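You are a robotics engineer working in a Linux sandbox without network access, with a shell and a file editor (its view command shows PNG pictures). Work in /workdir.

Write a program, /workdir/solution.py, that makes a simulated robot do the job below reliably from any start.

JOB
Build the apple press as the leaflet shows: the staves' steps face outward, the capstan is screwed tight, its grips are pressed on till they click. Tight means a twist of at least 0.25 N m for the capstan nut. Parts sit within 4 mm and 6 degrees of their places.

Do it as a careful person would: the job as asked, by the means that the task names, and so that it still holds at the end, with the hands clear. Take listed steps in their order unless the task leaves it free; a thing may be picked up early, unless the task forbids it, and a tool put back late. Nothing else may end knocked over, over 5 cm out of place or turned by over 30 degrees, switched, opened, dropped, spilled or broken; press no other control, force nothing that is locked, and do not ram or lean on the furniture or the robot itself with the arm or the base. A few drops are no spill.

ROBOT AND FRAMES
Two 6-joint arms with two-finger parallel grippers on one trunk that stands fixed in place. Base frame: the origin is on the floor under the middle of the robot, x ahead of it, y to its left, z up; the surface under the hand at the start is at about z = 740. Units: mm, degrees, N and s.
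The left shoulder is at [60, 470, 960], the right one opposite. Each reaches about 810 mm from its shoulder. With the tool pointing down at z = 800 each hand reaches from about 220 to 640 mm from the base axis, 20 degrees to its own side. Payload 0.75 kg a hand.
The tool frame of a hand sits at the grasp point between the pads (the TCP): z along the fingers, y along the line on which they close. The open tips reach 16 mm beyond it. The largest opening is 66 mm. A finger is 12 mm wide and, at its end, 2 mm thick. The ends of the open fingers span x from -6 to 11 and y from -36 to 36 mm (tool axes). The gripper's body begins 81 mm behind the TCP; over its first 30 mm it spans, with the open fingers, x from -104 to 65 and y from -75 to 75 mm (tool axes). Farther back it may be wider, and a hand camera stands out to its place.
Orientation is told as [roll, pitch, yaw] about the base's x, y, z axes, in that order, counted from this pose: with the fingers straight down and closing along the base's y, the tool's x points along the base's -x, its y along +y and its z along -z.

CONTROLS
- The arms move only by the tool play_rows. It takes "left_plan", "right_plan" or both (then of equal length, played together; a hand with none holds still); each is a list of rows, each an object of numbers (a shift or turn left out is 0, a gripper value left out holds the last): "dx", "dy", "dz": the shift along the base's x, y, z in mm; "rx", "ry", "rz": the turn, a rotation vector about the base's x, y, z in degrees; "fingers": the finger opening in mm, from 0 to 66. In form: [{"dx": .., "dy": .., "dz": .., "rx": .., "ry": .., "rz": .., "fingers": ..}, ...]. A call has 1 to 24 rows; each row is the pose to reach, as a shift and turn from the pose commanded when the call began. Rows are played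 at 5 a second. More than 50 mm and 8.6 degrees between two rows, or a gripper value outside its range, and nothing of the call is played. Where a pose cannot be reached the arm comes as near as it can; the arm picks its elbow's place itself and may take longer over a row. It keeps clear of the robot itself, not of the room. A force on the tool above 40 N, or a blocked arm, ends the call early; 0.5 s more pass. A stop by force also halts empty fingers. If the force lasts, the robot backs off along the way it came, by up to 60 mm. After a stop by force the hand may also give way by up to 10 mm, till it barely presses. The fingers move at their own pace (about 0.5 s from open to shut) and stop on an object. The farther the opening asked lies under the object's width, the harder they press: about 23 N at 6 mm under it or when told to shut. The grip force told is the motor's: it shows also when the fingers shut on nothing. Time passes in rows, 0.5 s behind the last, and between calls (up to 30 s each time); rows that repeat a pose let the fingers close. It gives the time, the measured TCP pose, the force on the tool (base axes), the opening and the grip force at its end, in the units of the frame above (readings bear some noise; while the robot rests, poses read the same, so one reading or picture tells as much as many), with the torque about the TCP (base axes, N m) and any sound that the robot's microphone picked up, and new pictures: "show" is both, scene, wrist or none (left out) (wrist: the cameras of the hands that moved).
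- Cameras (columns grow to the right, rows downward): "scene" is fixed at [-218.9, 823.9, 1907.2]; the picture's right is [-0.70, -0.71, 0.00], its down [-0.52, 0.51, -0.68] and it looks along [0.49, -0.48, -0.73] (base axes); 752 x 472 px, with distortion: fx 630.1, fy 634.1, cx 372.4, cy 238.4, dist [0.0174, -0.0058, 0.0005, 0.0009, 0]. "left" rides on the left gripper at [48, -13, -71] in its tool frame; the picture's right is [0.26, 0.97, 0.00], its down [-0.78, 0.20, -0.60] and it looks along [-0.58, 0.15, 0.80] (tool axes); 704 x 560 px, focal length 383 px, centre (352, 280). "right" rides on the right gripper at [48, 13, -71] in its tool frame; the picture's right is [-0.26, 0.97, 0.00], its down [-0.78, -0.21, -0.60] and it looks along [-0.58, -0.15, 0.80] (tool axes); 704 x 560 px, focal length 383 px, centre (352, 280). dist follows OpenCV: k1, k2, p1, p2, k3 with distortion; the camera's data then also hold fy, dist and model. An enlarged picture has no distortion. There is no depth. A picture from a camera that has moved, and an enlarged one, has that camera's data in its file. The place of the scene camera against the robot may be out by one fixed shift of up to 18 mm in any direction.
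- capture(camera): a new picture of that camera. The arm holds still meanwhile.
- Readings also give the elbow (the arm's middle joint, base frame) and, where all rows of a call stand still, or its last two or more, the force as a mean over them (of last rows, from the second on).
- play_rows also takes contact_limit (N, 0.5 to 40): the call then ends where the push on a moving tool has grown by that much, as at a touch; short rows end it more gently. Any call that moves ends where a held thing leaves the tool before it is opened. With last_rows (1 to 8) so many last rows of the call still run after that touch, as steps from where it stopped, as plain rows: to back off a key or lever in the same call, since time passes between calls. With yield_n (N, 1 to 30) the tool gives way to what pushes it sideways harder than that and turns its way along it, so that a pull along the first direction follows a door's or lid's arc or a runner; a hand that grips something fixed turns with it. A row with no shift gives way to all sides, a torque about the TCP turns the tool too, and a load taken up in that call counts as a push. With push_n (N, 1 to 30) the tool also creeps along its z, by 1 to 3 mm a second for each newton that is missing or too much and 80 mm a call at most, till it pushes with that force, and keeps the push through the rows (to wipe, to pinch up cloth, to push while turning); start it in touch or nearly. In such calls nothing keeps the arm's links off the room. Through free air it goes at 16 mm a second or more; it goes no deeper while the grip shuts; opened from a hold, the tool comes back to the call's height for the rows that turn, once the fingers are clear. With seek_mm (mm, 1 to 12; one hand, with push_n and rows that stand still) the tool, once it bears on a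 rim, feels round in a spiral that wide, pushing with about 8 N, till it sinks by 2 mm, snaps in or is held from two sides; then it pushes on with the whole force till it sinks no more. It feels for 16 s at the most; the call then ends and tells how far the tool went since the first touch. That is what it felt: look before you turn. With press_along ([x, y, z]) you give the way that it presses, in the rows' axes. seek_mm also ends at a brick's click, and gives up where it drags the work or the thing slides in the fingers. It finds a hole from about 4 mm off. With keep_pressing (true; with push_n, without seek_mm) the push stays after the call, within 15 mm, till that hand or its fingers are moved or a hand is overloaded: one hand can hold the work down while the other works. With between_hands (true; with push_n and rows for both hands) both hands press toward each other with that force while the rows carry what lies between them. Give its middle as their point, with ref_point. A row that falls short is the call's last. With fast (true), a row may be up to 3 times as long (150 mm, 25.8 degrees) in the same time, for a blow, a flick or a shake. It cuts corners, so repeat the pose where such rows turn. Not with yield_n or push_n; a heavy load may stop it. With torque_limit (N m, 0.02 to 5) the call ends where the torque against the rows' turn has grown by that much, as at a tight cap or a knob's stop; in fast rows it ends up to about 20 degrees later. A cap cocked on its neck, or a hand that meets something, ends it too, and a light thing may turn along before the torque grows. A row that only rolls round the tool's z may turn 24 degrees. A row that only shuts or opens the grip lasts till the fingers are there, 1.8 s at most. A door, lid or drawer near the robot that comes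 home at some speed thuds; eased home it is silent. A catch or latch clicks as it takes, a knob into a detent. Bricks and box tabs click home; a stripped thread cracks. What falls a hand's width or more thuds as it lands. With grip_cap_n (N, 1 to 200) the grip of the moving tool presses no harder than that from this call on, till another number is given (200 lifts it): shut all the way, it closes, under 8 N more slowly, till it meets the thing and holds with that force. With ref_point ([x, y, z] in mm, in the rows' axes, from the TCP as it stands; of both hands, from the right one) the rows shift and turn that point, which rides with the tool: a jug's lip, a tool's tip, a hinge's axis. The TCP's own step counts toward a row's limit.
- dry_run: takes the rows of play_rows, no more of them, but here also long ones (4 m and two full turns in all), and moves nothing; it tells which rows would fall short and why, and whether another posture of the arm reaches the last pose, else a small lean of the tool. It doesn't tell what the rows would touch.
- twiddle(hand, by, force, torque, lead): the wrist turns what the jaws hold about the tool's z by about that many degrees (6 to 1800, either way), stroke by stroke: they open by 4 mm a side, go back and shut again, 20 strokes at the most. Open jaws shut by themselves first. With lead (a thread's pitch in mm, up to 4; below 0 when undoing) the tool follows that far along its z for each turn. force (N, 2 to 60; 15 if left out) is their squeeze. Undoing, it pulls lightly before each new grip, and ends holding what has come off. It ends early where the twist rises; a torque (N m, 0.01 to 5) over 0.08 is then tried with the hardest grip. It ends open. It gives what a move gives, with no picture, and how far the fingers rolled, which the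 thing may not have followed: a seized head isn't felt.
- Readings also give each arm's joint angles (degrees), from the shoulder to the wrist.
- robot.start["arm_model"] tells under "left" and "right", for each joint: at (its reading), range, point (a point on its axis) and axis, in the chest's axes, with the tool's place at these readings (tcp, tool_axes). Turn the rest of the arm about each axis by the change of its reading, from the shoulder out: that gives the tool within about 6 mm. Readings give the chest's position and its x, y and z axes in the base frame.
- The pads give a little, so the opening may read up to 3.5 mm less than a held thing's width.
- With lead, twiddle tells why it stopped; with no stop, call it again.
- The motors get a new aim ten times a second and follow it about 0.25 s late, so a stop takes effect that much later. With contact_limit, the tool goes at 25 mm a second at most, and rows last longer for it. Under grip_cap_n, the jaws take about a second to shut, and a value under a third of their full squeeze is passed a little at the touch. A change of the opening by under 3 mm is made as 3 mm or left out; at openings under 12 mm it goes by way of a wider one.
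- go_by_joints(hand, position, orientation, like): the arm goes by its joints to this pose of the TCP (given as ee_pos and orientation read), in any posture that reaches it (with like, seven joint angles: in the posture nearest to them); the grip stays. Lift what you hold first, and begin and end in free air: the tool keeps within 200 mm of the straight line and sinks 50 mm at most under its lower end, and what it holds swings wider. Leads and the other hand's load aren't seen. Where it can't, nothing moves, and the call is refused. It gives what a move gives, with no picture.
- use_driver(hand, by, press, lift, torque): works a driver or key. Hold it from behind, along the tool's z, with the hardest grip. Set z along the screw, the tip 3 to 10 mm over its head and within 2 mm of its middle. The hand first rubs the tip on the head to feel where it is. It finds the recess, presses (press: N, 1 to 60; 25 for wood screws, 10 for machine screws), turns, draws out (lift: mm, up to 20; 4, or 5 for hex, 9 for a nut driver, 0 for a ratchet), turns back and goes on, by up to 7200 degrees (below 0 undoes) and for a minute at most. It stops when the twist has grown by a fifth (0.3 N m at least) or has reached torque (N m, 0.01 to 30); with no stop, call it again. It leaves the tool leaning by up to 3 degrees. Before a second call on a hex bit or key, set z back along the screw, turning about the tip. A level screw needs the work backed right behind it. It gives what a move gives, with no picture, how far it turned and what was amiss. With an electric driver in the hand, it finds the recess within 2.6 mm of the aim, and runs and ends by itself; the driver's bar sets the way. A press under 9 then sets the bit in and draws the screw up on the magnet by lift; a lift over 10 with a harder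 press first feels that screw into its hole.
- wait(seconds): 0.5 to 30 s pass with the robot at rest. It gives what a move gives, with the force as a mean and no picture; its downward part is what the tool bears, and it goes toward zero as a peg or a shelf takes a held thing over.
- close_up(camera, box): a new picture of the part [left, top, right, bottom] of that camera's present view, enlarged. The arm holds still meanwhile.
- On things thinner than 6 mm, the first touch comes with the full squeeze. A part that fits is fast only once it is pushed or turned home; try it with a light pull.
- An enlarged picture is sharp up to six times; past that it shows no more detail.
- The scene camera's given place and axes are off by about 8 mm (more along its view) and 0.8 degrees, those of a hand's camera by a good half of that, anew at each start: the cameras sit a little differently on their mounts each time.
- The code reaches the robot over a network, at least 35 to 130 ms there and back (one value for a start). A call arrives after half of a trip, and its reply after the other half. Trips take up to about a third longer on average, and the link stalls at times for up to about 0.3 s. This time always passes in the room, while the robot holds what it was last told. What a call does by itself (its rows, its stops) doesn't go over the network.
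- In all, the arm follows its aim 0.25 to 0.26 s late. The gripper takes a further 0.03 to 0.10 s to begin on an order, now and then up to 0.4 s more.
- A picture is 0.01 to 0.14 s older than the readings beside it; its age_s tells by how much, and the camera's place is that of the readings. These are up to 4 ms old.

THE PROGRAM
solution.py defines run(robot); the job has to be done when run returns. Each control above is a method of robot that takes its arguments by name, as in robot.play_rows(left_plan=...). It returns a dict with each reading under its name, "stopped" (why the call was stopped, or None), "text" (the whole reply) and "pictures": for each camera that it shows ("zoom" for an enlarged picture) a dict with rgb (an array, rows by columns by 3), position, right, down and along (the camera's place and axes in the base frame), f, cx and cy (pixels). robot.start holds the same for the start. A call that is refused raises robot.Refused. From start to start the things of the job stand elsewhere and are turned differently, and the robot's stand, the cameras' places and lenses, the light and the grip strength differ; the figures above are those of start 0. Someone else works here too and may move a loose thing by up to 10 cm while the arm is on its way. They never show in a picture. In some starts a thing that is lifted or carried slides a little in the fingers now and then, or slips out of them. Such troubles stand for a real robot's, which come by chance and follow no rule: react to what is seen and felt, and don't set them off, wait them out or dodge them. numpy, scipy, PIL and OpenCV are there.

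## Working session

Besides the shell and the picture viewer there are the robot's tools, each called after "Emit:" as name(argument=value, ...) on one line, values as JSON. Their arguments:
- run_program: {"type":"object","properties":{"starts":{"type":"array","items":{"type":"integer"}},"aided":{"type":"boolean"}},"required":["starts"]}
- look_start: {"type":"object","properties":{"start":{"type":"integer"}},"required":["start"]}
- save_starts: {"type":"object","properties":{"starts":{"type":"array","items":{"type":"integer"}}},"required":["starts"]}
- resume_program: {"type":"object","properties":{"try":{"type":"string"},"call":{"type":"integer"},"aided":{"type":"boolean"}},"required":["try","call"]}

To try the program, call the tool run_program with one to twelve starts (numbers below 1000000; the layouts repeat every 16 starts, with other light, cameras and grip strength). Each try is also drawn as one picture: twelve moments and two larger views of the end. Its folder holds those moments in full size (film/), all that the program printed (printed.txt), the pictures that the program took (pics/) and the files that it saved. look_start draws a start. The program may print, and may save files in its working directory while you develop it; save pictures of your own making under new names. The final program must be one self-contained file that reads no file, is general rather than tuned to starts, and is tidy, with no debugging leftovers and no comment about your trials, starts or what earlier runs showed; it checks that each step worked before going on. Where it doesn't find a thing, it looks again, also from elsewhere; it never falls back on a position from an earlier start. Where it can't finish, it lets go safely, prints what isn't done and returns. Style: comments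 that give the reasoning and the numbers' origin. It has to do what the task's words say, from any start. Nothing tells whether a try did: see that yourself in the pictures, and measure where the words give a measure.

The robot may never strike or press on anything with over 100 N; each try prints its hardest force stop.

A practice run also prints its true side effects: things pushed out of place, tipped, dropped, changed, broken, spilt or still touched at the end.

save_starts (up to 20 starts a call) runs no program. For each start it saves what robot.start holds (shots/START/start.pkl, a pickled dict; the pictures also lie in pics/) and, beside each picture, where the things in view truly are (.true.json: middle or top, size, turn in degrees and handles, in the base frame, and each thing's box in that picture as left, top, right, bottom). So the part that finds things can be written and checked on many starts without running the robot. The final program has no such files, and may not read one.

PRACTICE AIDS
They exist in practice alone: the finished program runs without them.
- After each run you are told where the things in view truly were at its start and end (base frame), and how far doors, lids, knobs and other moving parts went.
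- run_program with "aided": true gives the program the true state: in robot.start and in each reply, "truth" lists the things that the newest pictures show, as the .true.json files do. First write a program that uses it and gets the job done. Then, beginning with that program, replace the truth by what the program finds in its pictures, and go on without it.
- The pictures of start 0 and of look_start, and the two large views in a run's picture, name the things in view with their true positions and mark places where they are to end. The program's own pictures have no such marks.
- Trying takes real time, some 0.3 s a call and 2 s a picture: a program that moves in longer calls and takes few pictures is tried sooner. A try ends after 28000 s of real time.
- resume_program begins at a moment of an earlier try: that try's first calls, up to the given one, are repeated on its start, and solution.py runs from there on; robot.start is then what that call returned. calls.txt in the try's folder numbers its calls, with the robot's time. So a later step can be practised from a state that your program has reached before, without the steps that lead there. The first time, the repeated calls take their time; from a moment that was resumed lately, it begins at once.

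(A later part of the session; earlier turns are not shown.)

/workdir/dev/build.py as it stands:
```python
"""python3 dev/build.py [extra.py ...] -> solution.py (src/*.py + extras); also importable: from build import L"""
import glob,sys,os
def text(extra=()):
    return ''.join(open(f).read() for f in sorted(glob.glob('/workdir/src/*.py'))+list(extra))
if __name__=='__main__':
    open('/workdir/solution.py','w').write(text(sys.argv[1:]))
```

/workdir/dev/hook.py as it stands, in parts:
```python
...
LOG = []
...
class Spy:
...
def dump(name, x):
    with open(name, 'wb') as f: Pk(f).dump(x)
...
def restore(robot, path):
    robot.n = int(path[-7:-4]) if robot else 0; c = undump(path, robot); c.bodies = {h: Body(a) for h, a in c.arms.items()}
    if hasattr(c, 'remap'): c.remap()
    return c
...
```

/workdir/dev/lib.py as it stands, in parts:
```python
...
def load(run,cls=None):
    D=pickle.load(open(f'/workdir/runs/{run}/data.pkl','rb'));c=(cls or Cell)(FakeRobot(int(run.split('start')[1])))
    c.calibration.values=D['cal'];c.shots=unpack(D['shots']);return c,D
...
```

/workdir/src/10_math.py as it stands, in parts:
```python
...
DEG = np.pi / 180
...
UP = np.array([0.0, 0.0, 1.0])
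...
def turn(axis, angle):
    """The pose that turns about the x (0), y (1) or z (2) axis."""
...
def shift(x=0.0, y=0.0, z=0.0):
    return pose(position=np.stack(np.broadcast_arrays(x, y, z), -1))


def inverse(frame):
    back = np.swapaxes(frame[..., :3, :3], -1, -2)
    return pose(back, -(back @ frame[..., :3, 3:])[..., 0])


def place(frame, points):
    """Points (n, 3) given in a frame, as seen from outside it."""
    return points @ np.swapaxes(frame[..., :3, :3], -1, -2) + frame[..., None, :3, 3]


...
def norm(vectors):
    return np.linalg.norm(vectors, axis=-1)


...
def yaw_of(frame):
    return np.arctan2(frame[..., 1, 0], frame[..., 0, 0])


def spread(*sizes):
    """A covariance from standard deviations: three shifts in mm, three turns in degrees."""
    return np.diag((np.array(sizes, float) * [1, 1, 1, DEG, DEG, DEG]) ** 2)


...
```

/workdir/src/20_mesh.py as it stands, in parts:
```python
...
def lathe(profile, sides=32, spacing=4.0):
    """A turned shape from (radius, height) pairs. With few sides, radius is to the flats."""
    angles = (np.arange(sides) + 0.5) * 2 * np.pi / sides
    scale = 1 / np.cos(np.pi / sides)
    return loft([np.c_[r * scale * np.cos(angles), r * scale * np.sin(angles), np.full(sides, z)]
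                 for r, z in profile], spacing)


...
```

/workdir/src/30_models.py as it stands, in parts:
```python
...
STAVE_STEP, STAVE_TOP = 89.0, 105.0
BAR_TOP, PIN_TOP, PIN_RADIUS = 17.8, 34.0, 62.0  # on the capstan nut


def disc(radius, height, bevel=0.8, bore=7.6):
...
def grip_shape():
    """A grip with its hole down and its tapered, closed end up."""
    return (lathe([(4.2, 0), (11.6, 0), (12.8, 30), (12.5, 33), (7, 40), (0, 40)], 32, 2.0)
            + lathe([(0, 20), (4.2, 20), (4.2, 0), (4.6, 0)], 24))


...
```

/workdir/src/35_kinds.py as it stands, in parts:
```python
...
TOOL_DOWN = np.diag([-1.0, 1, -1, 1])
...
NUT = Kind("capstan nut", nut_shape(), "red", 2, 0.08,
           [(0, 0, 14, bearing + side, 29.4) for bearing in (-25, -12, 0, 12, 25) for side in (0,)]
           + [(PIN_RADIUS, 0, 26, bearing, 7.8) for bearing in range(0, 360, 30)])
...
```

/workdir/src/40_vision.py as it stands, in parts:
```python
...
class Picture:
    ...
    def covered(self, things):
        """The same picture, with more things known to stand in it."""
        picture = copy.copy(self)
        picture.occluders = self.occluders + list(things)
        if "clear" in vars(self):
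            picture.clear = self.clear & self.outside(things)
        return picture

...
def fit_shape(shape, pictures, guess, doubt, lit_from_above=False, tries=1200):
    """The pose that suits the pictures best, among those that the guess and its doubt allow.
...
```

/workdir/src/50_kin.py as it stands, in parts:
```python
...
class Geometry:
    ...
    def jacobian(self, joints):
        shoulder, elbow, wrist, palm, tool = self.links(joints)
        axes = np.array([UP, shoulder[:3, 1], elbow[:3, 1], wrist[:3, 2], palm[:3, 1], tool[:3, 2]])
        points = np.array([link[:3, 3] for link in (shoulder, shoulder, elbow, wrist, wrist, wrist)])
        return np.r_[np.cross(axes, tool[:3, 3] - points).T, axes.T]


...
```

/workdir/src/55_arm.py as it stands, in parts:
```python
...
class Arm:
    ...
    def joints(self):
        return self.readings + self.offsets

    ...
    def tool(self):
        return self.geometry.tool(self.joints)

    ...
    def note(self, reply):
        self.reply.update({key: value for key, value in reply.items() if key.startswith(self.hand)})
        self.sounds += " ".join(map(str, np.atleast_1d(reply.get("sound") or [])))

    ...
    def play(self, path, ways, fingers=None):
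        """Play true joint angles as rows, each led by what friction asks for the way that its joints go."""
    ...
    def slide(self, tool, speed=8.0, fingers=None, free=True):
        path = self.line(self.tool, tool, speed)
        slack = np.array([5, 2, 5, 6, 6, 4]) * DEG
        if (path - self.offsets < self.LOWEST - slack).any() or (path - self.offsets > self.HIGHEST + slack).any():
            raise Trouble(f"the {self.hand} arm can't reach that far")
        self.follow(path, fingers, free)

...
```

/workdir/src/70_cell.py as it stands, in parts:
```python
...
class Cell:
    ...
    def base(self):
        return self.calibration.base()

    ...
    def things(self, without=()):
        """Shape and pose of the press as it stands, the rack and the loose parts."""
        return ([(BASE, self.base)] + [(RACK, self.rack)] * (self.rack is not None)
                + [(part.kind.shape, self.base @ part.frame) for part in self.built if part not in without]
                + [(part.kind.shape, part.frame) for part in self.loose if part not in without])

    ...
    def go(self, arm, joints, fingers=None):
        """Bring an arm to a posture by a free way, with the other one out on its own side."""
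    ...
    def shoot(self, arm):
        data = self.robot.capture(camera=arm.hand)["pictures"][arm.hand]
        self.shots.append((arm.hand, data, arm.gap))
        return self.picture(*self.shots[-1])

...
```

```bash
cd /workdir && cut -c1-130 runs/026_start0/printed.txt | head -30; python3 - <<'EOF'
import pickle
L=pickle.load(open('/workdir/runs/026_start0/log.pkl','rb'))
for l in L[-3:]: print(l['r']['text'][:1500]); print('---')
print(L[-1]['r']['stops so far'])
EOF
```

```text
dist 519.103268071514
0 [ True  True] [0.67 0.26] [-44.38  35.1   49.68   0.    95.22   0.  ]
grip 0.8276663355397972 156 [-48.11 -34.88 123.01]
   TRUE capstan grip [437.0, 114.0, 935.0] -85.0 0
0 [-0.12 -0.32  0.79] [ 0.1  0.   0.1 -0.1 -0.   0.2] [6.3, -6.4, 3.9] [0.18, 0.11, 0.06]  ['stopped', 'text', 'time', 'chest posi
  #675 play_rows None ['heard: snap']
-3 [ 0.19  0.06 -0.31] [ 0.   0.2  0.2 -0.1 -0.2  0.1] [-1.9, 1.4, 0.5] [-0.12, -0.2, -0.03]  ['stopped', 'text', 'time', 'chest p
-6 [ 0.44 -0.01 -0.34] [-0.1  0.2  0.7  0.2 -0.6 -0. ] [10.0, -8.6, 10.3] [0.32, 0.28, 0.0]  ['stopped', 'text', 'time', 'chest po
-9 [ 0.56 -0.22 -0.32] [ 0.   0.5  0.8 -0.1 -0.7  0.1] [0.8, -1.4, 6.8] [-0.01, -0.12, 0.03]  ['stopped', 'text', 'time', 'chest p
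-12 [ 0.48 -0.26 -0.26] [-0.1  1.   0.5  0.2 -0.4  0. ] [-6.4, 5.6, 2.2] [-0.07, -0.19, 0.02]  ['stopped', 'text', 'time', 'chest 
-15 [ 0.72 -0.48 -0.23] [ 0.   1.4  0.5 -0.1 -0.4 -0. ] [3.1, -3.3, 14.2] [0.23, 0.14, -0.03]  ['stopped', 'text', 'time', 'chest 
-18 [ 0.87 -0.56 -0.26] [-0.1  1.5  0.8  0.2 -0.7  0. ] [-4.6, 4.2, 9.2] [-0.02, -0.11, 0.02]  ['stopped', 'text', 'time', 'chest 
-21 [ 0.83 -0.69 -0.24] [ 0.   2.   0.5 -0.1 -0.4 -0.1] [-12.0, 10.9, 5.1] [-0.05, -0.21, 0.06]  ['stopped', 'text', 'time', 'ches
-24 [ 0.83 -0.72 -0.18] [-0.1  2.4  0.4  0.2 -0.3 -0. ] [-12.3, 11.1, 8.3] [-0.07, -0.19, 0.02]  ['stopped', 'text', 'time', 'ches
-27 [ 0.92 -1.16 -0.04] [ 0.1  2.4  1.  -0.2 -0.9  0.3] [2.3, -1.9, 22.1] [0.44, 0.35, 0.02]  ['stopped', 'text', 'time', 'chest p
-30 [ 1.28 -1.66 -0.07] [ 0.   2.5  1.3  0.1 -1.2  0.2] [-5.4, 4.2, 19.5] [0.25, 0.17, 0.05]  ['stopped', 'text', 'time', 'chest p
-33 [ 1.48 -2.04 -0.07] [ 0.1  3.   1.2 -0.  -1.  -0.2] [-2.3, 0.7, 25.4] [0.36, 0.23, 0.01]  ['stopped', 'text', 'time', 'chest p
  #686 play_rows stopped in row 4 (left hand): the force on the tool passed its limit at 40 N (the readings are from after the sto
Traceback (most recent call last):
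  File "solution.py", line 1739, in run
    q = arm.geometry.joints(tool(z)); arm.follow(q[None], free=False); r = robot.last
                                      ~~~~~~~~~~^^^^^^^^^^^^^^^^^^^^^
  File "solution.py", line 1007, in follow
    self.play(path, ways, fingers)
    ~~~~~~~~~^^^^^^^^^^^^^^^^^^^^^
  File "solution.py", line 993, in play
    raise Stopped(f"the {self.hand} arm was stopped: {reply['stopped']}")
<run_path>.Stopped: the left arm was stopped: stopped in row 4 (left hand): the force on the tool passed its limit at 40 N (the re
checkpoint 686 
time: 1677.5
left_ee_pos: [436.1, 112.8, 971.9]
left_orientation: [-1.6, -2.8, -43.1]
left_contact_force: [-5.4, 4.2, 19.5]
left_ft_torque: [0.25, 0.17, 0.05]
left_finger_gap: 0.0
left_grasp_force: 18.2
left_joint angles: [42.9, 31.9, 0.0, 60.3, 1.7, 85.0, -0.4]
left_elbow: [212.9, 328.0, 1183.1]
right_ee_pos: [376.0, -462.0, 1130.1]
right_orientation: [2.7, -17.3, 1.3]
right_contact_force: [-2.2, -0.3, -2.2]
right_ft_torque: [0.01, -0.15, 0.0]
right_finger_gap: 65.9
right_grasp_force: 0.0
right_joint angles: [-0.7, -18.3, 0.0, 97.3, 3.3, 83.8, -2.3]
right_elbow: [23.1, -470.0, 1264.0]
left joints allow a turn about the tool's z of: [170.0, -170.0]
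chest position: [-0.3, 0.1, 960.1]
chest axes: [[1.0, 0.0, 0.0005], [0.0, 1.0, -0.0001], [-0.0005, 0.0001, 1.0]]
stops so far: 1, the hardest at 40 N
---
time: 1679.1
left_ee_pos: [436.2, 112.5, 971.9]
left_orientation: [-1.5, -3.3, -43.5]
left_contact_force: [-2.3, 0.7, 25.4]
left_ft_torque: [0.36, 0.23, 0.01]
left_finger_gap: 0.0
left_grasp_force: 17.9
left_joint angles: [42.9, 31.6, 0.0, 61.0, 1.6, 84.2, -0.8]
left_elbow: [212.1, 327.9, 1184.0]
right_ee_pos: [376.0, -462.0, 1130.2]
right_orientation: [2.7, -17.3, 1.3]
right_contact_force: [-0.8, 0.4, -1.6]
right_ft_torque: [-0.01, -0.16, -0.03]
right_finger_gap: 65.9
right_grasp_force: 0.1
right_joint angles: [-0.7, -18.3, 0.0, 97.3, 3.3, 83.9, -2.3]
right_elbow: [23.1, -470.0, 1264.0]
left joints allow a turn about the tool's z of: [170.0, -170.0]
chest position: [-0.4, -0.0, 960.1]
chest axes: [[1.0, 0.0, 0.0005], [0.0, 1.0, 0.0], [-0.0005, 0.0, 1.0]]
stops so far: 1, the hardest at 40 N
---
time: 1680.5
left_ee_pos: [437.3, 113.2, 972.1]
left_orientation: [-1.5, -3.7, -43.2]
left_contact_force: [2.6, -2.2, 2.4]
left_ft_torque: [0.11, 0.03, -0.01]
left_finger_gap: 0.0
left_grasp_force: 0.1
left_joint angles: [42.8, 31.4, 0.0, 61.3, 1.5, 83.7, -0.6]
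left_elbow: [212.0, 329.0, 1185.2]
right_ee_pos: [376.0, -462.0, 1130.2]
right_orientation: [2.7, -17.3, 1.3]
right_contact_force: [-0.4, 0.2, -2.5]
right_ft_torque: [-0.01, -0.19, -0.03]
right_finger_gap: 65.9
right_grasp_force: 0.0
right_joint angles: [-0.7, -18.3, 0.0, 97.3, 3.3, 83.9, -2.3]
right_elbow: [23.1, -470.0, 1264.0]
left joints allow a turn about the tool's z of: [170.0, -170.0]
chest position: [0.1, -0.0, 960.1]
chest axes: [[1.0, 0.0, 0.0], [0.0, 1.0, 0.0], [0.0, 0.0, 1.0]]
stops so far: 2, the hardest at 40 N
stopped in row 4 (left hand): the force on the tool passed its limit at 40 N (the readings are from after the stop); the commanded pose is now the measured one
---
2, the hardest at 40 N
```

View /workdir/runs/026_start0/film.png

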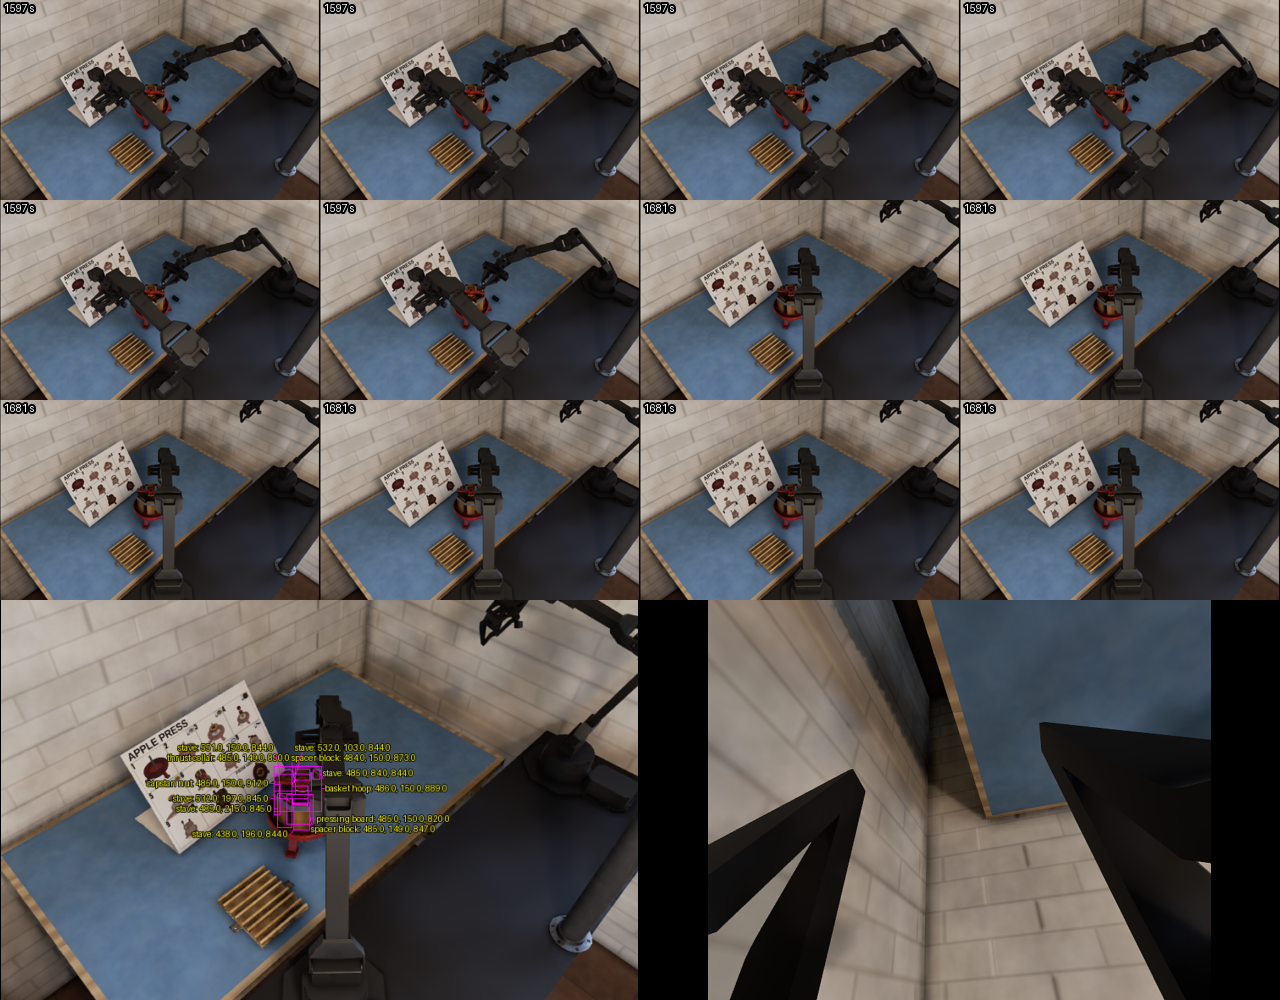

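```bash
cd /workdir && python3 - <<'EOF'
import pickle,glob
L=pickle.load(open('/workdir/runs/026_start0/log.pkl','rb'))
for l in L:
    if 'heard' in l['r']['text']: print(l['r']['text']); print({k:v for k,v in l['r'].items() if k not in('text','truth')})
for f in sorted(glob.glob('/workdir/runs/*/log.pkl')):
    for l in pickle.load(open(f,'rb')):
        h=[t for t in l['r'].get('text','').split('\n') if 'heard' in t]
        if h: print(f,l['n'],h)
EOF
cat shots/0/pics/*scene*.true.json | head -c 2500
```

```text
time: 1662.7
left_ee_pos: [435.4, 114.0, 971.6]
left_orientation: [-1.4, -0.3, -43.3]
left_contact_force: [-1.9, 1.4, 0.5]
left_ft_torque: [-0.12, -0.2, -0.03]
left_finger_gap: 0.0
left_grasp_force: 18.0
left_joint angles: [43.0, 33.8, 0.0, 57.2, 1.4, 88.8, -0.4]
left_elbow: [217.9, 322.9, 1176.2]
right_ee_pos: [376.4, -462.0, 1129.3]
right_orientation: [2.7, -17.3, 1.3]
right_contact_force: [1.6, -0.5, 0.1]
right_ft_torque: [0.02, 0.04, 0.02]
right_finger_gap: 65.9
right_grasp_force: 0.1
right_joint angles: [-0.7, -18.2, 0.0, 97.5, 3.3, 83.6, -2.3]
right_elbow: [23.1, -470.0, 1264.0]
left joints allow a turn about the tool's z of: [170.0, -170.0]
chest position: [-0.0, -0.0, 960.1]
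chest axes: [[1.0, 0.0, 0.0001], [0.0, 1.0, 0.0], [-0.0001, 0.0, 1.0]]
heard: snap
stops so far: 1, the hardest at 40 N
{'stopped': None, 'time': 1662.7, 'left_ee_pos': [435.4, 114.0, 971.6], 'left_orientation': [-1.4, -0.3, -43.3], 'left_contact_force': [-1.9, 1.4, 0.5], 'left_ft_torque': [-0.12, -0.2, -0.03], 'left_finger_gap': 0.0, 'left_grasp_force': 18.0, 'left_joint angles': [43.0, 33.8, 0.0, 57.2, 1.4, 88.8, -0.4], 'left_elbow': [217.9, 322.9, 1176.2], 'right_ee_pos': [376.4, -462.0, 1129.3], 'right_orientation': [2.7, -17.3, 1.3], 'right_contact_force': [1.6, -0.5, 0.1], 'right_ft_torque': [0.02, 0.04, 0.02], 'right_finger_gap': 65.9, 'right_grasp_force': 0.1, 'right_joint angles': [-0.7, -18.2, 0.0, 97.5, 3.3, 83.6, -2.3], 'right_elbow': [23.1, -470.0, 1264.0], "left joints allow a turn about the tool's z of": [170.0, -170.0], 'chest position': [-0.0, -0.0, 960.1], 'chest axes': [[1.0, 0.0, 0.0001], [0.0, 1.0, 0.0], [-0.0001, 0.0, 1.0]], 'heard': 'snap', 'stops so far': '1, the hardest at 40 N'}
{"time_s": 0.0, "things": [{"name": "strainer plate", "centre": [299.0, 220.0, 747.0], "size": [106.0, 101.0, 14.0], "yaw": 135.0, "tilt": 0, "foot_top_z": [740.0, 754.0]}, {"name": "pressing board", "centre": [392.0, -161.0, 754.0], "size": [106.0, 101.0, 28.0], "yaw": -76.0, "tilt": 0, "foot_top_z": [740.0, 768.0], "box": [448, 202, 490, 236]}, {"name": "spacer block", "centre": [314.0, 22.0, 753.0], "size": [52.0, 49.0, 26.0], "yaw": 87.0, "tilt": 0, "foot_top_z": [740.0, 766.0], "box": [434, 261, 457, 285]}, {"name": "spacer block", "centre": [560.0, -266.0, 753.0], "size": [52.0, 49.0, 26.0], "yaw": 31.0, "tilt": 0, "foot_top_z": [740.0, 766.0], "box": [435, 157, 455, 177]}, {"name": "thrust collar", "centre": [512.0, -105.0, 744.0], "size": [38.0, 36.0, 9.0], "yaw":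 137.0, "tilt": 0, "foot_top_z": [740.0, 749.0], "box": [412, 200, 426, 213]}, {"name": "stave", "centre": [296.0, 440.0, 798.0], "size": [40.0, 11.0, 105.0], "yaw": -90.0, "tilt": 0, "foot_top_z": [746.0, 851.0], "box": [304, 357, 326, 399]}, {"name": "stave", "centre": [296.0, 360.0, 798.0], "size": [40.0, 11.0, 105.0], "yaw": -90.0, "tilt": 0, "foot_top_z": [746.0, 851.0], "box": [335, 332, 355, 375]}, {"name": "stave", "centre": [342.0, 440.0, 798.0], "size": [40.0, 11.0, 105.0], "yaw": -90.0, "tilt": 0, "foot_top_z": [746.0, 851.0], "box": [288, 342, 310, 385]}, {"name": "stave", "centre": [342.0, 360.0, 798.0], "size": [40.0, 11.0, 105.0], "yaw": -90.0, "tilt": 0, "foot_top_z": [746.0, 851.0], "box": [319, 319, 339, 360]}, {"name": "stave", "centre": [388.0, 440.0, 798.0], "size": [40.0, 11.0, 105.0], "yaw": -90.0, "tilt": 0, "foot_top_z": [746.0, 851.0], "box": [273, 328, 295, 370]}, {"name": "stave", "centre": [388.0, 360.0, 798.0], "size": [40.0, 11.0, 105.0], "yaw": -90.0, "tilt": 0, "foot_top_z": [746.0, 851.0], "box": [304, 305, 324, 347]}, {"name": "stave", "centre": [434.0, 440.0, 798.0], "size": [40.0, 11.0, 105.0], "yaw": -90.0, "tilt": 0, "foot_top_z": [746.0, 851.0], "box": [258, 315, 281, 356]}, {"name": "stave", "centre": [434.0, 360.0, 798.0], "size": [40.0, 11.0, 105.0], "yaw": -90.0, "tilt": 0, "foot_top_z": [746.0, 851.0], "box": [289, 292, 310, 333]}, {"name": "basket hoop", "centre": [533.0, 467.0, 748.0], "size": [145.0, 145.0, 16.0], "yaw": -173.0, "tilt": 0, "foot_top_z": [740.0, 756.0], "box": [199, 299, 268, 362]}, {"name": "capstan nut", "centre": [591.0, 20.0, 757.0], "size": [146.0, 29.0, 34.0], "yaw": -89.0, "tilt": 0, "foot_top_z": [740.0, 774.0]}, {"namTraceback (most recent call last):
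  File "<stdin>", line 7, in <module>
KeyError: 'r'
```

```bash
cd /workdir && python3 - <<'EOF'
import pickle,glob
for f in sorted(glob.glob('/workdir/runs/*/log.pkl')):
    for l in pickle.load(open(f,'rb')):
        if isinstance(l,dict) and 'r' in l and l['r'].get('heard'): print(f,l['n'],l['r']['heard'])
EOF
for r in 021 022 023; do echo == $r; cut -c1-170 runs/${r}_start0/printed.txt | head -24; done; grep -n "" runs/019_start0/printed.txt | grep -i "nut" | cut -c1-150
```

```text
/workdir/runs/026_start0/log.pkl 675 snap
== 021
1.1030782714124823 [ 0.25 -0.21 -0.95]
yaw -118.6 [-119.0]
1.212073742028351 [ 0.42  0.28 -0.86]
2 1.5 F 0.8 [ 0.5 -0.1  0.4  0.   0.2 -0.1] [-0.1   0.32 -0.14  0.34] [ 0.01  0.04  0.27 -0.06  0.2   0.  ]  
4 4.0 F -0.2 [ 0.6 -0.6 -0.1  0.2  0.  -0.2] [ 0.   -0.06 -0.05  0.34]   
6 5.6 F -5.2 [-0.  -0.8 -2.   0.2 -1.1 -0.1] [-0.06  0.14 -0.19  0.4 ]   
8 7.7 F -5.8 [-0.4 -0.4 -1.9  0.2 -1.2 -0. ] [-0.03  0.1  -0.15  0.52]   
10 9.2 F 4.7 [ 0.8 -0.4  1.3 -0.1  0.9 -0.2] [-0.05  0.05 -0.08  0.74]  yaw -127.7 [-127.0] 
12 10.9 F -2.4 [-0.4 -0.7 -1.2 -0.1 -0.5 -0.1] [-0.04  0.11 -0.23  0.75]   
14 12.8 F -4.1 [-0.  -1.9 -2.4  0.3 -0.9 -0.1] [-0.06  0.21 -0.27  0.56]   
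16 14.3 F 1.2 [-0.4 -0.5  0.1 -0.2  0.3 -0.1] [-0.07  0.2  -0.62  0.77]   
18 15.3 F 7.3 [ 0.5  0.5  2.3 -0.3  1.6 -0.1] [-0.08  0.18 -0.28  0.66]  yaw -133.7 [-133.0] 
20 17.7 F 1.6 [-0.3 -1.   0.2 -0.1  0.5 -0.1] [-0.12  0.26 -0.42  0.35]   
22 19.2 F 0.9 [-0.6 -2.6 -0.9 -0.1  0.4 -0.1] [-0.08  0.16 -0.85  0.38]   
24 19.8 F 1.3 [-0.4 -1.6 -0.5 -0.3  0.5 -0.1] [-0.18  0.27 -0.61  0.54]   
26 21.8 F 2.5 [-0.3 -2.2 -0.2 -0.1  0.8 -0.1] [-0.15  0.18 -1.06  0.46]   
28 23.7 F 0.7 [-1.1 -2.7 -0.6 -0.2  0.6 -0. ] [-0.11  0.05 -1.16  0.45]   
30 25.0 F 8.2 [ 1.1 -1.   2.4 -0.1  2.  -0. ] [-0.32  0.1  -0.93  0.37]  yaw -142.0 [-141.0] 
32 25.6 F 7.8 [ 0.9 -1.5  1.7 -0.1  2.  -0.1] [-0.38  0.13 -1.4   0.17]  yaw -142.3 [-141.0] 
34 27.7 F 3.5 [ 0.6 -2.2 -0.4  0.1  0.9 -0. ] [-0.61  0.14 -1.21 -0.33]   
36 28.8 F 7.1 [ 1.5 -2.2  0.8  0.4  1.5  0.1] [-0.58 -0.25 -1.48 -0.08]  yaw -143.9 [-143.0] 
38 30.7 F 6.3 [ 1.3 -2.3  0.6  0.4  1.4  0.1] [-0.67 -0.3  -1.22 -0.03]  yaw -145.4 [-145.0] 
40 31.3 F 5.6 [ 1.2 -4.  -0.8  0.7  1.2  0.2] [-0.77 -0.18 -1.51 -0.5 ]  yaw -145.7 [-145.0] 
42 32.6 F 6.5 [ 1.4 -2.9  0.1  0.5  1.5  0.1] [-0.77 -0.54 -1.63 -0.27]  yaw -146.7 [-146.0] 
== 022
yaw -115.3 [-115.0]
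109 z 107.1 F [-0.8 -0.4 -0.6] [-0.2  0.7  0.1 -0.  -0.1  0. ] [ 0.1 -0.  -0.2 -0.1 -0.1 -0.1] yaw -117.4 [-117.0] 
106 z 107.4 F [ 3.6 -0.5 -1. ] [-0.4  1.2  1.8  0.   0.7  0. ] [-0.2 -0.1 -0.1  0.7 -0.3 -0.8] yaw -121.2 [-120.0] 
103 z 107.4 F [ 2.4  0.1 -0.7] [ 0.2  1.   1.2  0.   0.5 -0. ] [-0.  -0.  -0.2 -0.  -0.2  0. ] yaw -124.4 [-123.0] 
100 z 107.1 F [ 7.3  1.  -1.3] [ 0.8  1.9  3.2  0.2  1.4 -0. ] [ 0.   0.1 -0.4 -0.4 -0.1  0.3] yaw -126.2 [-125.0] 
97 z 107.0 F [ 6.6 -1.  -1.6] [-0.   2.1  3.3  0.   1.4 -0.1] [-0.2  0.  -0.2  0.5 -0.4 -0.6] yaw -129.1 [-128.0] 
94 z 106.9 F [ 3.7 -0.1 -0.2] [0.2 0.5 1.  0.1 0.7 0. ] [-0.2  0.  -0.2  0.3 -0.5 -0.5] yaw -131.6 [-131.0] 
91 z 106.9 F [ 7.4 -0.9 -0.7] [0.2 1.1 2.4 0.2 1.4 0.1] [-0.1  0.2 -0.6  0.2 -0.2 -0.4] yaw -133.1 [-132.0] 
88 z 106.6 F [10.6 -2.4 -0.7] [-0.1  0.8  3.9  0.2  2.1  0. ] [-0.1  0.1 -0.4 -0.2 -0.6 -0.2] yaw -135.6 [-134.0] 
85 z 106.5 F [11.  -2.5 -1.1] [0.2 1.1 4.2 0.2 2.2 0. ] [-0.2  0.1 -0.2  0.3 -0.9 -0.6] yaw -138.5 [-137.0] 
82 z 106.1 F [ 9.9 -3.   0.4] [ 0.1 -0.2  2.8  0.   2.  -0. ] [-0.3  0.2 -0.4  0.2 -0.9 -0.5] yaw -140.4 [-139.0] 
79 z 106.1 F [17.7 -4.7 -0.9] [0.5 0.8 6.3 0.4 3.5 0. ] [-0.3  0.4 -0.6  0.2 -1.1 -0.7] yaw -141.1 [-140.0] 
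76 z 106.2 F [22.1 -6.4 -2.2] [0.8 1.9 8.5 0.5 4.5 0. ] [-0.4  0.4 -0.7  0.3 -1.4 -1. ] yaw -143.2 [-142.0] 
  #625 play_rows stopped in row 4 (left hand): the force on the tool passed its limit at 40 N (the readings are from after the stop); the commanded pose is now the measur
Traceback (most recent call last):
  File "solution.py", line 1734, in run
    q = arm.geometry.joints(tools(a * DEG, z)); arm.follow(q[None], free=False); F1 = arm.reply['left_contact_force']; arm.note(robot.wait(seconds=1))
                                                ~~~~~~~~~~^^^^^^^^^^^^^^^^^^^^^
  File "solution.py", line 1007, in follow
    self.play(path, ways, fingers)
    ~~~~~~~~~^^^^^^^^^^^^^^^^^^^^^
  File "solution.py", line 993, in play
    raise Stopped(f"the {self.hand} arm was stopped: {reply['stopped']}")
<run_path>.Stopped: the left arm was stopped: stopped in row 4 (left hand): the force on the tool passed its limit at 40 N (the readings are from after the stop); the com
== 023
   TRUE capstan nut [485.0, 150.0, 912.0] -144.0 0
[ -0.09   0.53 103.03] -145.0720905696119
checkpoint 629 
right True 1.4806402619449948 -79.99999999999999 [-0.11  0.08 -0.99] [-0.08  0.98 -0.18]
   seen [-0.24 -0.89  0.03 -1.58  0.01  0.06]
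   at [-0.66  0.35 -0.36] [ 0.78 -0.12  0.26]
   gap 24.1 25 23.1
   hold 0.72 153 [ 0.1   0.36 -1.91 -0.11  0.43  0.48] [0.32 0.15 0.06 0.32 0.33 1.49]
   base False [0. 0. 0.]
checkpoint 643 
17 [-0.56  0.06 16.71] [1.9, 0.9, -2.2] 24.1 
14 [ 0.45  0.53 18.3 ] [0.8, 0.8, -0.9] 24.1 
11 [ 0.51  0.72 14.23] [-3.5, -4.2, -1.1] 24.1 
8 [ 0.85  0.9  14.14] [1.7, 3.0, 0.8] 24.1 
5 [ 1.33  1.38 14.06] [-4.1, -3.3, 0.9] 24.1 
2 [ 1.16  1.06 14.04] [1.5, 0.7, 2.9] 24.1 
-1 [ 1.37  1.71 13.95] [0.2, 0.2, 4.5] 24.1 
-4 [ 1.48  1.9  13.93] [-0.8, 0.3, 4.9] 24.1 
-7 [ 2.1   1.97 14.05] [-1.5, -0.8, 7.0] 24.1 
-10 [ 1.93  2.62 13.79] [-1.2, -1.6, 6.5] 24.1 
-13 [ 1.75  3.74 13.54] [-2.5, -2.5, 7.3] 24.1 
-16 [ 1.25  3.63 13.27] [-3.9, -3.5, 7.5] 24.1 
-19 [ 1.46  4.03 12.9 ] [1.5, 3.7, 9.6] 24.1 
-22 [ 1.92  5.29 12.36] [5.9, 8.5, 9.9] 24.1 
2:   TRUE capstan nut [485.0, 150.0, 917.0] 110.0 0
3:  nut 0.68 146 [  0.59   0.43 107.04] yaw -70.4 tilt [ 1.31 -0.73]
4:   TRUE capstan nut [485.0, 150.0, 916.0] -72.0 0
5:  nut 0.71 151 [  0.57   0.47 106.  ] yaw -71.6 tilt [ 1.03 -0.87]
6:   TRUE capstan nut [485.0, 150.0, 915.0] 108.0 0
7:  nut 0.70 151 [  0.6    0.49 105.37] yaw -72.0 tilt [ 1.06 -0.79]
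8:   TRUE capstan nut [485.0, 150.0, 914.0] -71.0 0
9:  nut 0.71 150 [  0.62   0.53 104.22] yaw -70.8 tilt [ 1.29 -0.84]
40:   TRUE capstan nut [485.0, 150.0, 913.0] 109.0 0
41:  nut 0.73 151 [  0.66   0.52 103.41] yaw -71.4 tilt [ 0.93 -1.02]
72:   TRUE capstan nut [485.0, 150.0, 912.0] -69.0 0
73:  nut 0.72 152 [  0.52   0.45 102.4 ] yaw -69.1 tilt [ 1.14 -0.66]
89:   TRUE capstan nut [485.0, 150.0, 912.0] -135.0 0
90:   TRUE capstan nut [485.0, 150.0, 912.0] -135.0 0
91:  nut 0.72 214 [  0.44   0.4  102.85] yaw 44.6 tilt [0.66 0.27]
```

```bash
cd /workdir
python3 - <<'EOF'
import re
p='/workdir/src/55_arm.py';s=open(p).read()
s=s.replace('''self.sounds += " ".join(map(str, np.atleast_1d(reply.get("sound") or [])))''','''self.sounds += str(reply.get("heard") or "")''');open(p,'w').write(s)
p='/workdir/src/30_models.py';s=open(p).read()
s=s.replace('''    return (lathe([(4.2, 0), (11.6, 0), (12.8, 30), (12.5, 33), (7, 40), (0, 40)], 32, 2.0)
            + lathe([(0, 20), (4.2, 20), (4.2, 0), (4.6, 0)], 24))''','''    return lathe([(0, 17), (4.2, 17), (4.2, 1.3), (5.5, 0), (11.3, 0), (12, 0.7), (11.9, 16.5), (12.8, 33),
                  (12, 35), (7, GRIP_TOP), (0, GRIP_TOP)], 32, 2.0)''')
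s=s.replace('''# on the capstan nut
''','''# on the capstan nut
GRIP_TOP = 40.2
''')
open(p,'w').write(s)
EOF
cat > dev/m12.py <<'EOF'
TIP = np.array([1.25, 0, 16])
KP = np.array([110, 310, 410, 50, 115, 18.])
def run(robot):
    robot = Spy(robot); c = restore(robot, '/workdir/runs/023_start0/ck_629.pkl'); arm = c.arms['right']
    try:
        nut = [q for q in c.built if q.kind is NUT][0]
        u = np.arctan2(*(c.base[:3, 3] - arm.geometry.shoulder)[1::-1]); orient = turn(2, u) @ TOOL_DOWN @ turn(1, -50 * DEG)
        def tools(phi, z): return shift(*c.base[:3, 3]) @ shift(48 * np.cos(u + phi), 48 * np.sin(u + phi), z) @ orient @ shift(*-TIP)
        def look():
            p = c.shoot(arm); g = c.base @ nut.frame
            f = fit_shape(NUT.shape, [p.covered(c.things([nut]))], g, spread(2, 2, 2, 1, 1, 5)); nut.frame = inverse(c.base) @ f.frame
            c.shots = []; return 'yaw %.1f z %.1f %s' % (yaw_of(nut.frame) / DEG, nut.frame[2, 3], [t['yaw'] for t in robot.last['truth'] if t['name'] == NUT.name])
        phi = (yaw_of(c.base @ nut.frame) - u - 90 * DEG) % np.pi + 90 * DEG + 28 * DEG; z = 103 + 12; print(phi / DEG)
        c.go(arm, arm.geometry.joints(tools(phi, z + 40)), 0); print(look()); arm.slide(tools(phi, z), 6); arm.slide(tools(phi - 12 * DEG, z), 3, free=False)
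        for F in list(range(2, 34, 2)) + [0]:
            for _ in range(2):
                along = (c.base @ nut.frame)[:3, 0]; tip = place(arm.tool, TIP[None])[0]; along = along * np.sign(along @ (tip - c.base[:3, 3])); n = -np.cross(UP, along)
                q0 = arm.geometry.joints(tools(np.arctan2(*(tip - c.base[:3, 3])[1::-1]) - u, z))
                J = arm.geometry.jacobian(q0); lever = np.r_[n, np.cross(tip - arm.tool[:3, 3], n)] @ J / 1000
                q = q0 + F * lever / KP; lag = arm.lag if hasattr(arm, 'lag') else 0 * q
                if F == 0: arm.play(q0 + lag * np.linspace(1, 0, 8)[:, None], np.zeros((8, 6)))
                else: arm.play(np.repeat(q[None], 4, 0), np.repeat(np.clip((q - arm.joints)[None] / (.1 * DEG), -1, 1) * [1, 0, 0, 1, 0, 1], 4, 0))
                arm.lag = q - arm.joints
            print(F, 'r %.1f z %.1f' % (norm((tip - c.base[:3, 3])[:2]), (tip - c.base[:3, 3])[2]), (arm.lag / DEG).round(1), 'est %.1f' % (arm.lag[0] * KP[0] / lever[0]), 'read %.1f' % (n @ arm.reply['right_contact_force']), look(), arm.sounds)
    except Exception: traceback.print_exc()
    dump('log.pkl', LOG)
EOF
python3 dev/build.py dev/hook.py dev/m12.py
```

```text
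(no output)
```

Emit:
resume_program(try="023_start0", call=629, aided=true)

```text
start 0: the program ran to its end; ended at 1613 s after 38 calls; force stops 1, the hardest at 40 N; side effects: cider capstan is still touched; picture: runs/027_start0/film.png
truly, at the start (base frame, mm): strainer plate middle [299.0, 220.0, 747.0], turned 135.0 degrees; pressing board middle [392.0, -161.0, 754.0], turned -76.0 degrees; spacer block middle [314.0, 22.0, 753.0], turned 87.0 degrees; spacer block middle [560.0, -266.0, 753.0], turned 31.0 degrees; thrust collar middle [512.0, -105.0, 744.0], turned 137.0 degrees; stave middle [296.0, 440.0, 798.0], turned -90.0 degrees; stave middle [296.0, 360.0, 798.0], turned -90.0 degrees; stave middle [342.0, 440.0, 798.0], turned -90.0 degrees; stave middle [342.0, 360.0, 798.0], turned -90.0 degrees; stave middle [388.0, 440.0, 798.0], turned -90.0 degrees; stave middle [388.0, 360.0, 798.0], turned -90.0 degrees; stave middle [434.0, 440.0, 798.0], turned -90.0 degrees; stave middle [434.0, 360.0, 798.0], turned -90.0 degrees; basket hoop middle [533.0, 467.0, 748.0], turned -173.0 degrees; capstan nut middle [591.0, 20.0, 757.0], turned -89.0 degrees; capstan grip middle [379.0, -309.0, 753.0], turned 144.0 degrees
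truly, at the end (base frame, mm): pressing board middle [485.0, 150.0, 820.0], turned -20.0 degrees; spacer block middle [485.0, 149.0, 847.0], turned 22.0 degrees; spacer block middle [484.0, 150.0, 873.0], turned -153.0 degrees; thrust collar middle [485.0, 149.0, 890.0], turned -138.0 degrees; stave middle [485.0, 215.0, 845.0], turned -180.0 degrees; stave middle [439.0, 103.0, 844.0], turned -45.0 degrees; stave middle [485.0, 84.0, 844.0], turned 0.0 degrees; stave middle [532.0, 103.0, 844.0], turned 45.0 degrees; stave middle [438.0, 196.0, 844.0], turned -135.0 degrees; stave middle [532.0, 197.0, 845.0], turned 135.0 degrees; stave middle [551.0, 150.0, 844.0], turned 90.0 degrees; stave middle [419.0, 150.0, 844.0], turned -90.0 degrees; basket hoop middle [486.0, 150.0, 889.0], turned -180.0 degrees; capstan nut middle [485.0, 150.0, 912.0], turned -145.0 degrees; capstan grip middle [379.0, -309.0, 753.0], turned 144.0 degrees; capstan grip middle [457.0, -21.0, 753.0], turned 179.0 degrees
186.66551417598174
yaw -142.5 z 102.5 [-144.0]
2 r 47.3 z 115.3 [ 0.5 -0.1  0.2  1.4 -0.1 -1. ] est 1.6 read -0.3 yaw -144.1 z 101.6 [-144.0] 
4 r 47.4 z 115.4 [ 1.2 -0.1  0.2  1.5 -0.2 -1. ] est 3.6 read -2.4 yaw -142.7 z 102.1 [-144.0] 
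6 r 47.3 z 115.3 [ 1.9 -0.1  0.   1.9 -0.1 -1. ] est 5.6 read -8.5 yaw -143.1 z 101.9 [-144.0] 
8 r 47.4 z 115.4 [ 2.6 -0.1  0.   1.6 -0.1 -0.6] est 7.7 read -9.3 yaw -144.2 z 102.0 [-144.0] 
10 r 47.4 z 115.5 [ 3.2 -0.1 -0.   2.1 -0.2 -1.3] est 9.6 read -11.7 yaw -144.6 z 101.9 [-144.0] 
12 r 47.4 z 115.7 [ 4.  -0.1 -0.1  1.7 -0.2 -0.6] est 11.8 read -13.4 yaw -144.8 z 101.8 [-144.0] 
14 r 47.4 z 115.8 [ 4.7 -0.  -0.1  1.2 -0.3 -0.4] est 14.0 read -17.6 yaw -145.1 z 101.9 [-145.0] 
16 r 47.6 z 116.1 [ 5.3 -0.  -0.2  2.2 -0.3 -1.5] est 15.7 read -20.7 yaw -145.2 z 102.1 [-145.0] 
18 r 47.4 z 116.2 [ 6.  -0.  -0.3  2.5 -0.2 -1.5] est 17.7 read -20.5 yaw -145.1 z 102.7 [-145.0] 
20 r 47.4 z 116.0 [ 6.7 -0.1 -0.1  2.3 -0.5 -1.4] est 19.8 read -25.8 yaw -144.9 z 103.2 [-145.0] 
  #667 play_rows stopped in row 4 (right hand): the arm was blocked; the commanded pose is now the measured one []
Traceback (most recent call last):
  File "solution.py", line 1741, in run
    else: arm.play(np.repeat(q[None], 4, 0), np.repeat(np.clip((q - arm.joints)[None] / (.1 * DEG), -1, 1) * [1, 0, 0, 1, 0, 1], 4, 0))
          ~~~~~~~~^^^^^^^^^^^^^^^^^^^^^^^^^^^^^^^^^^^^^^^^^^^^^^^^^^^^^^^^^^^^^^^^^^^^^^^^^^^^^^^^^^^^^^^^^^^^^^^^^^^^^^^^^^^^^^^^^^^^^
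  File "solution.py", line 994, in play
    raise Stopped(f"the {self.hand} arm was stopped: {reply['stopped']}")
<run_path>.Stopped: the right arm was stopped: stopped in row 4 (right hand): the arm was blocked; the commanded pose is now the measured one
```

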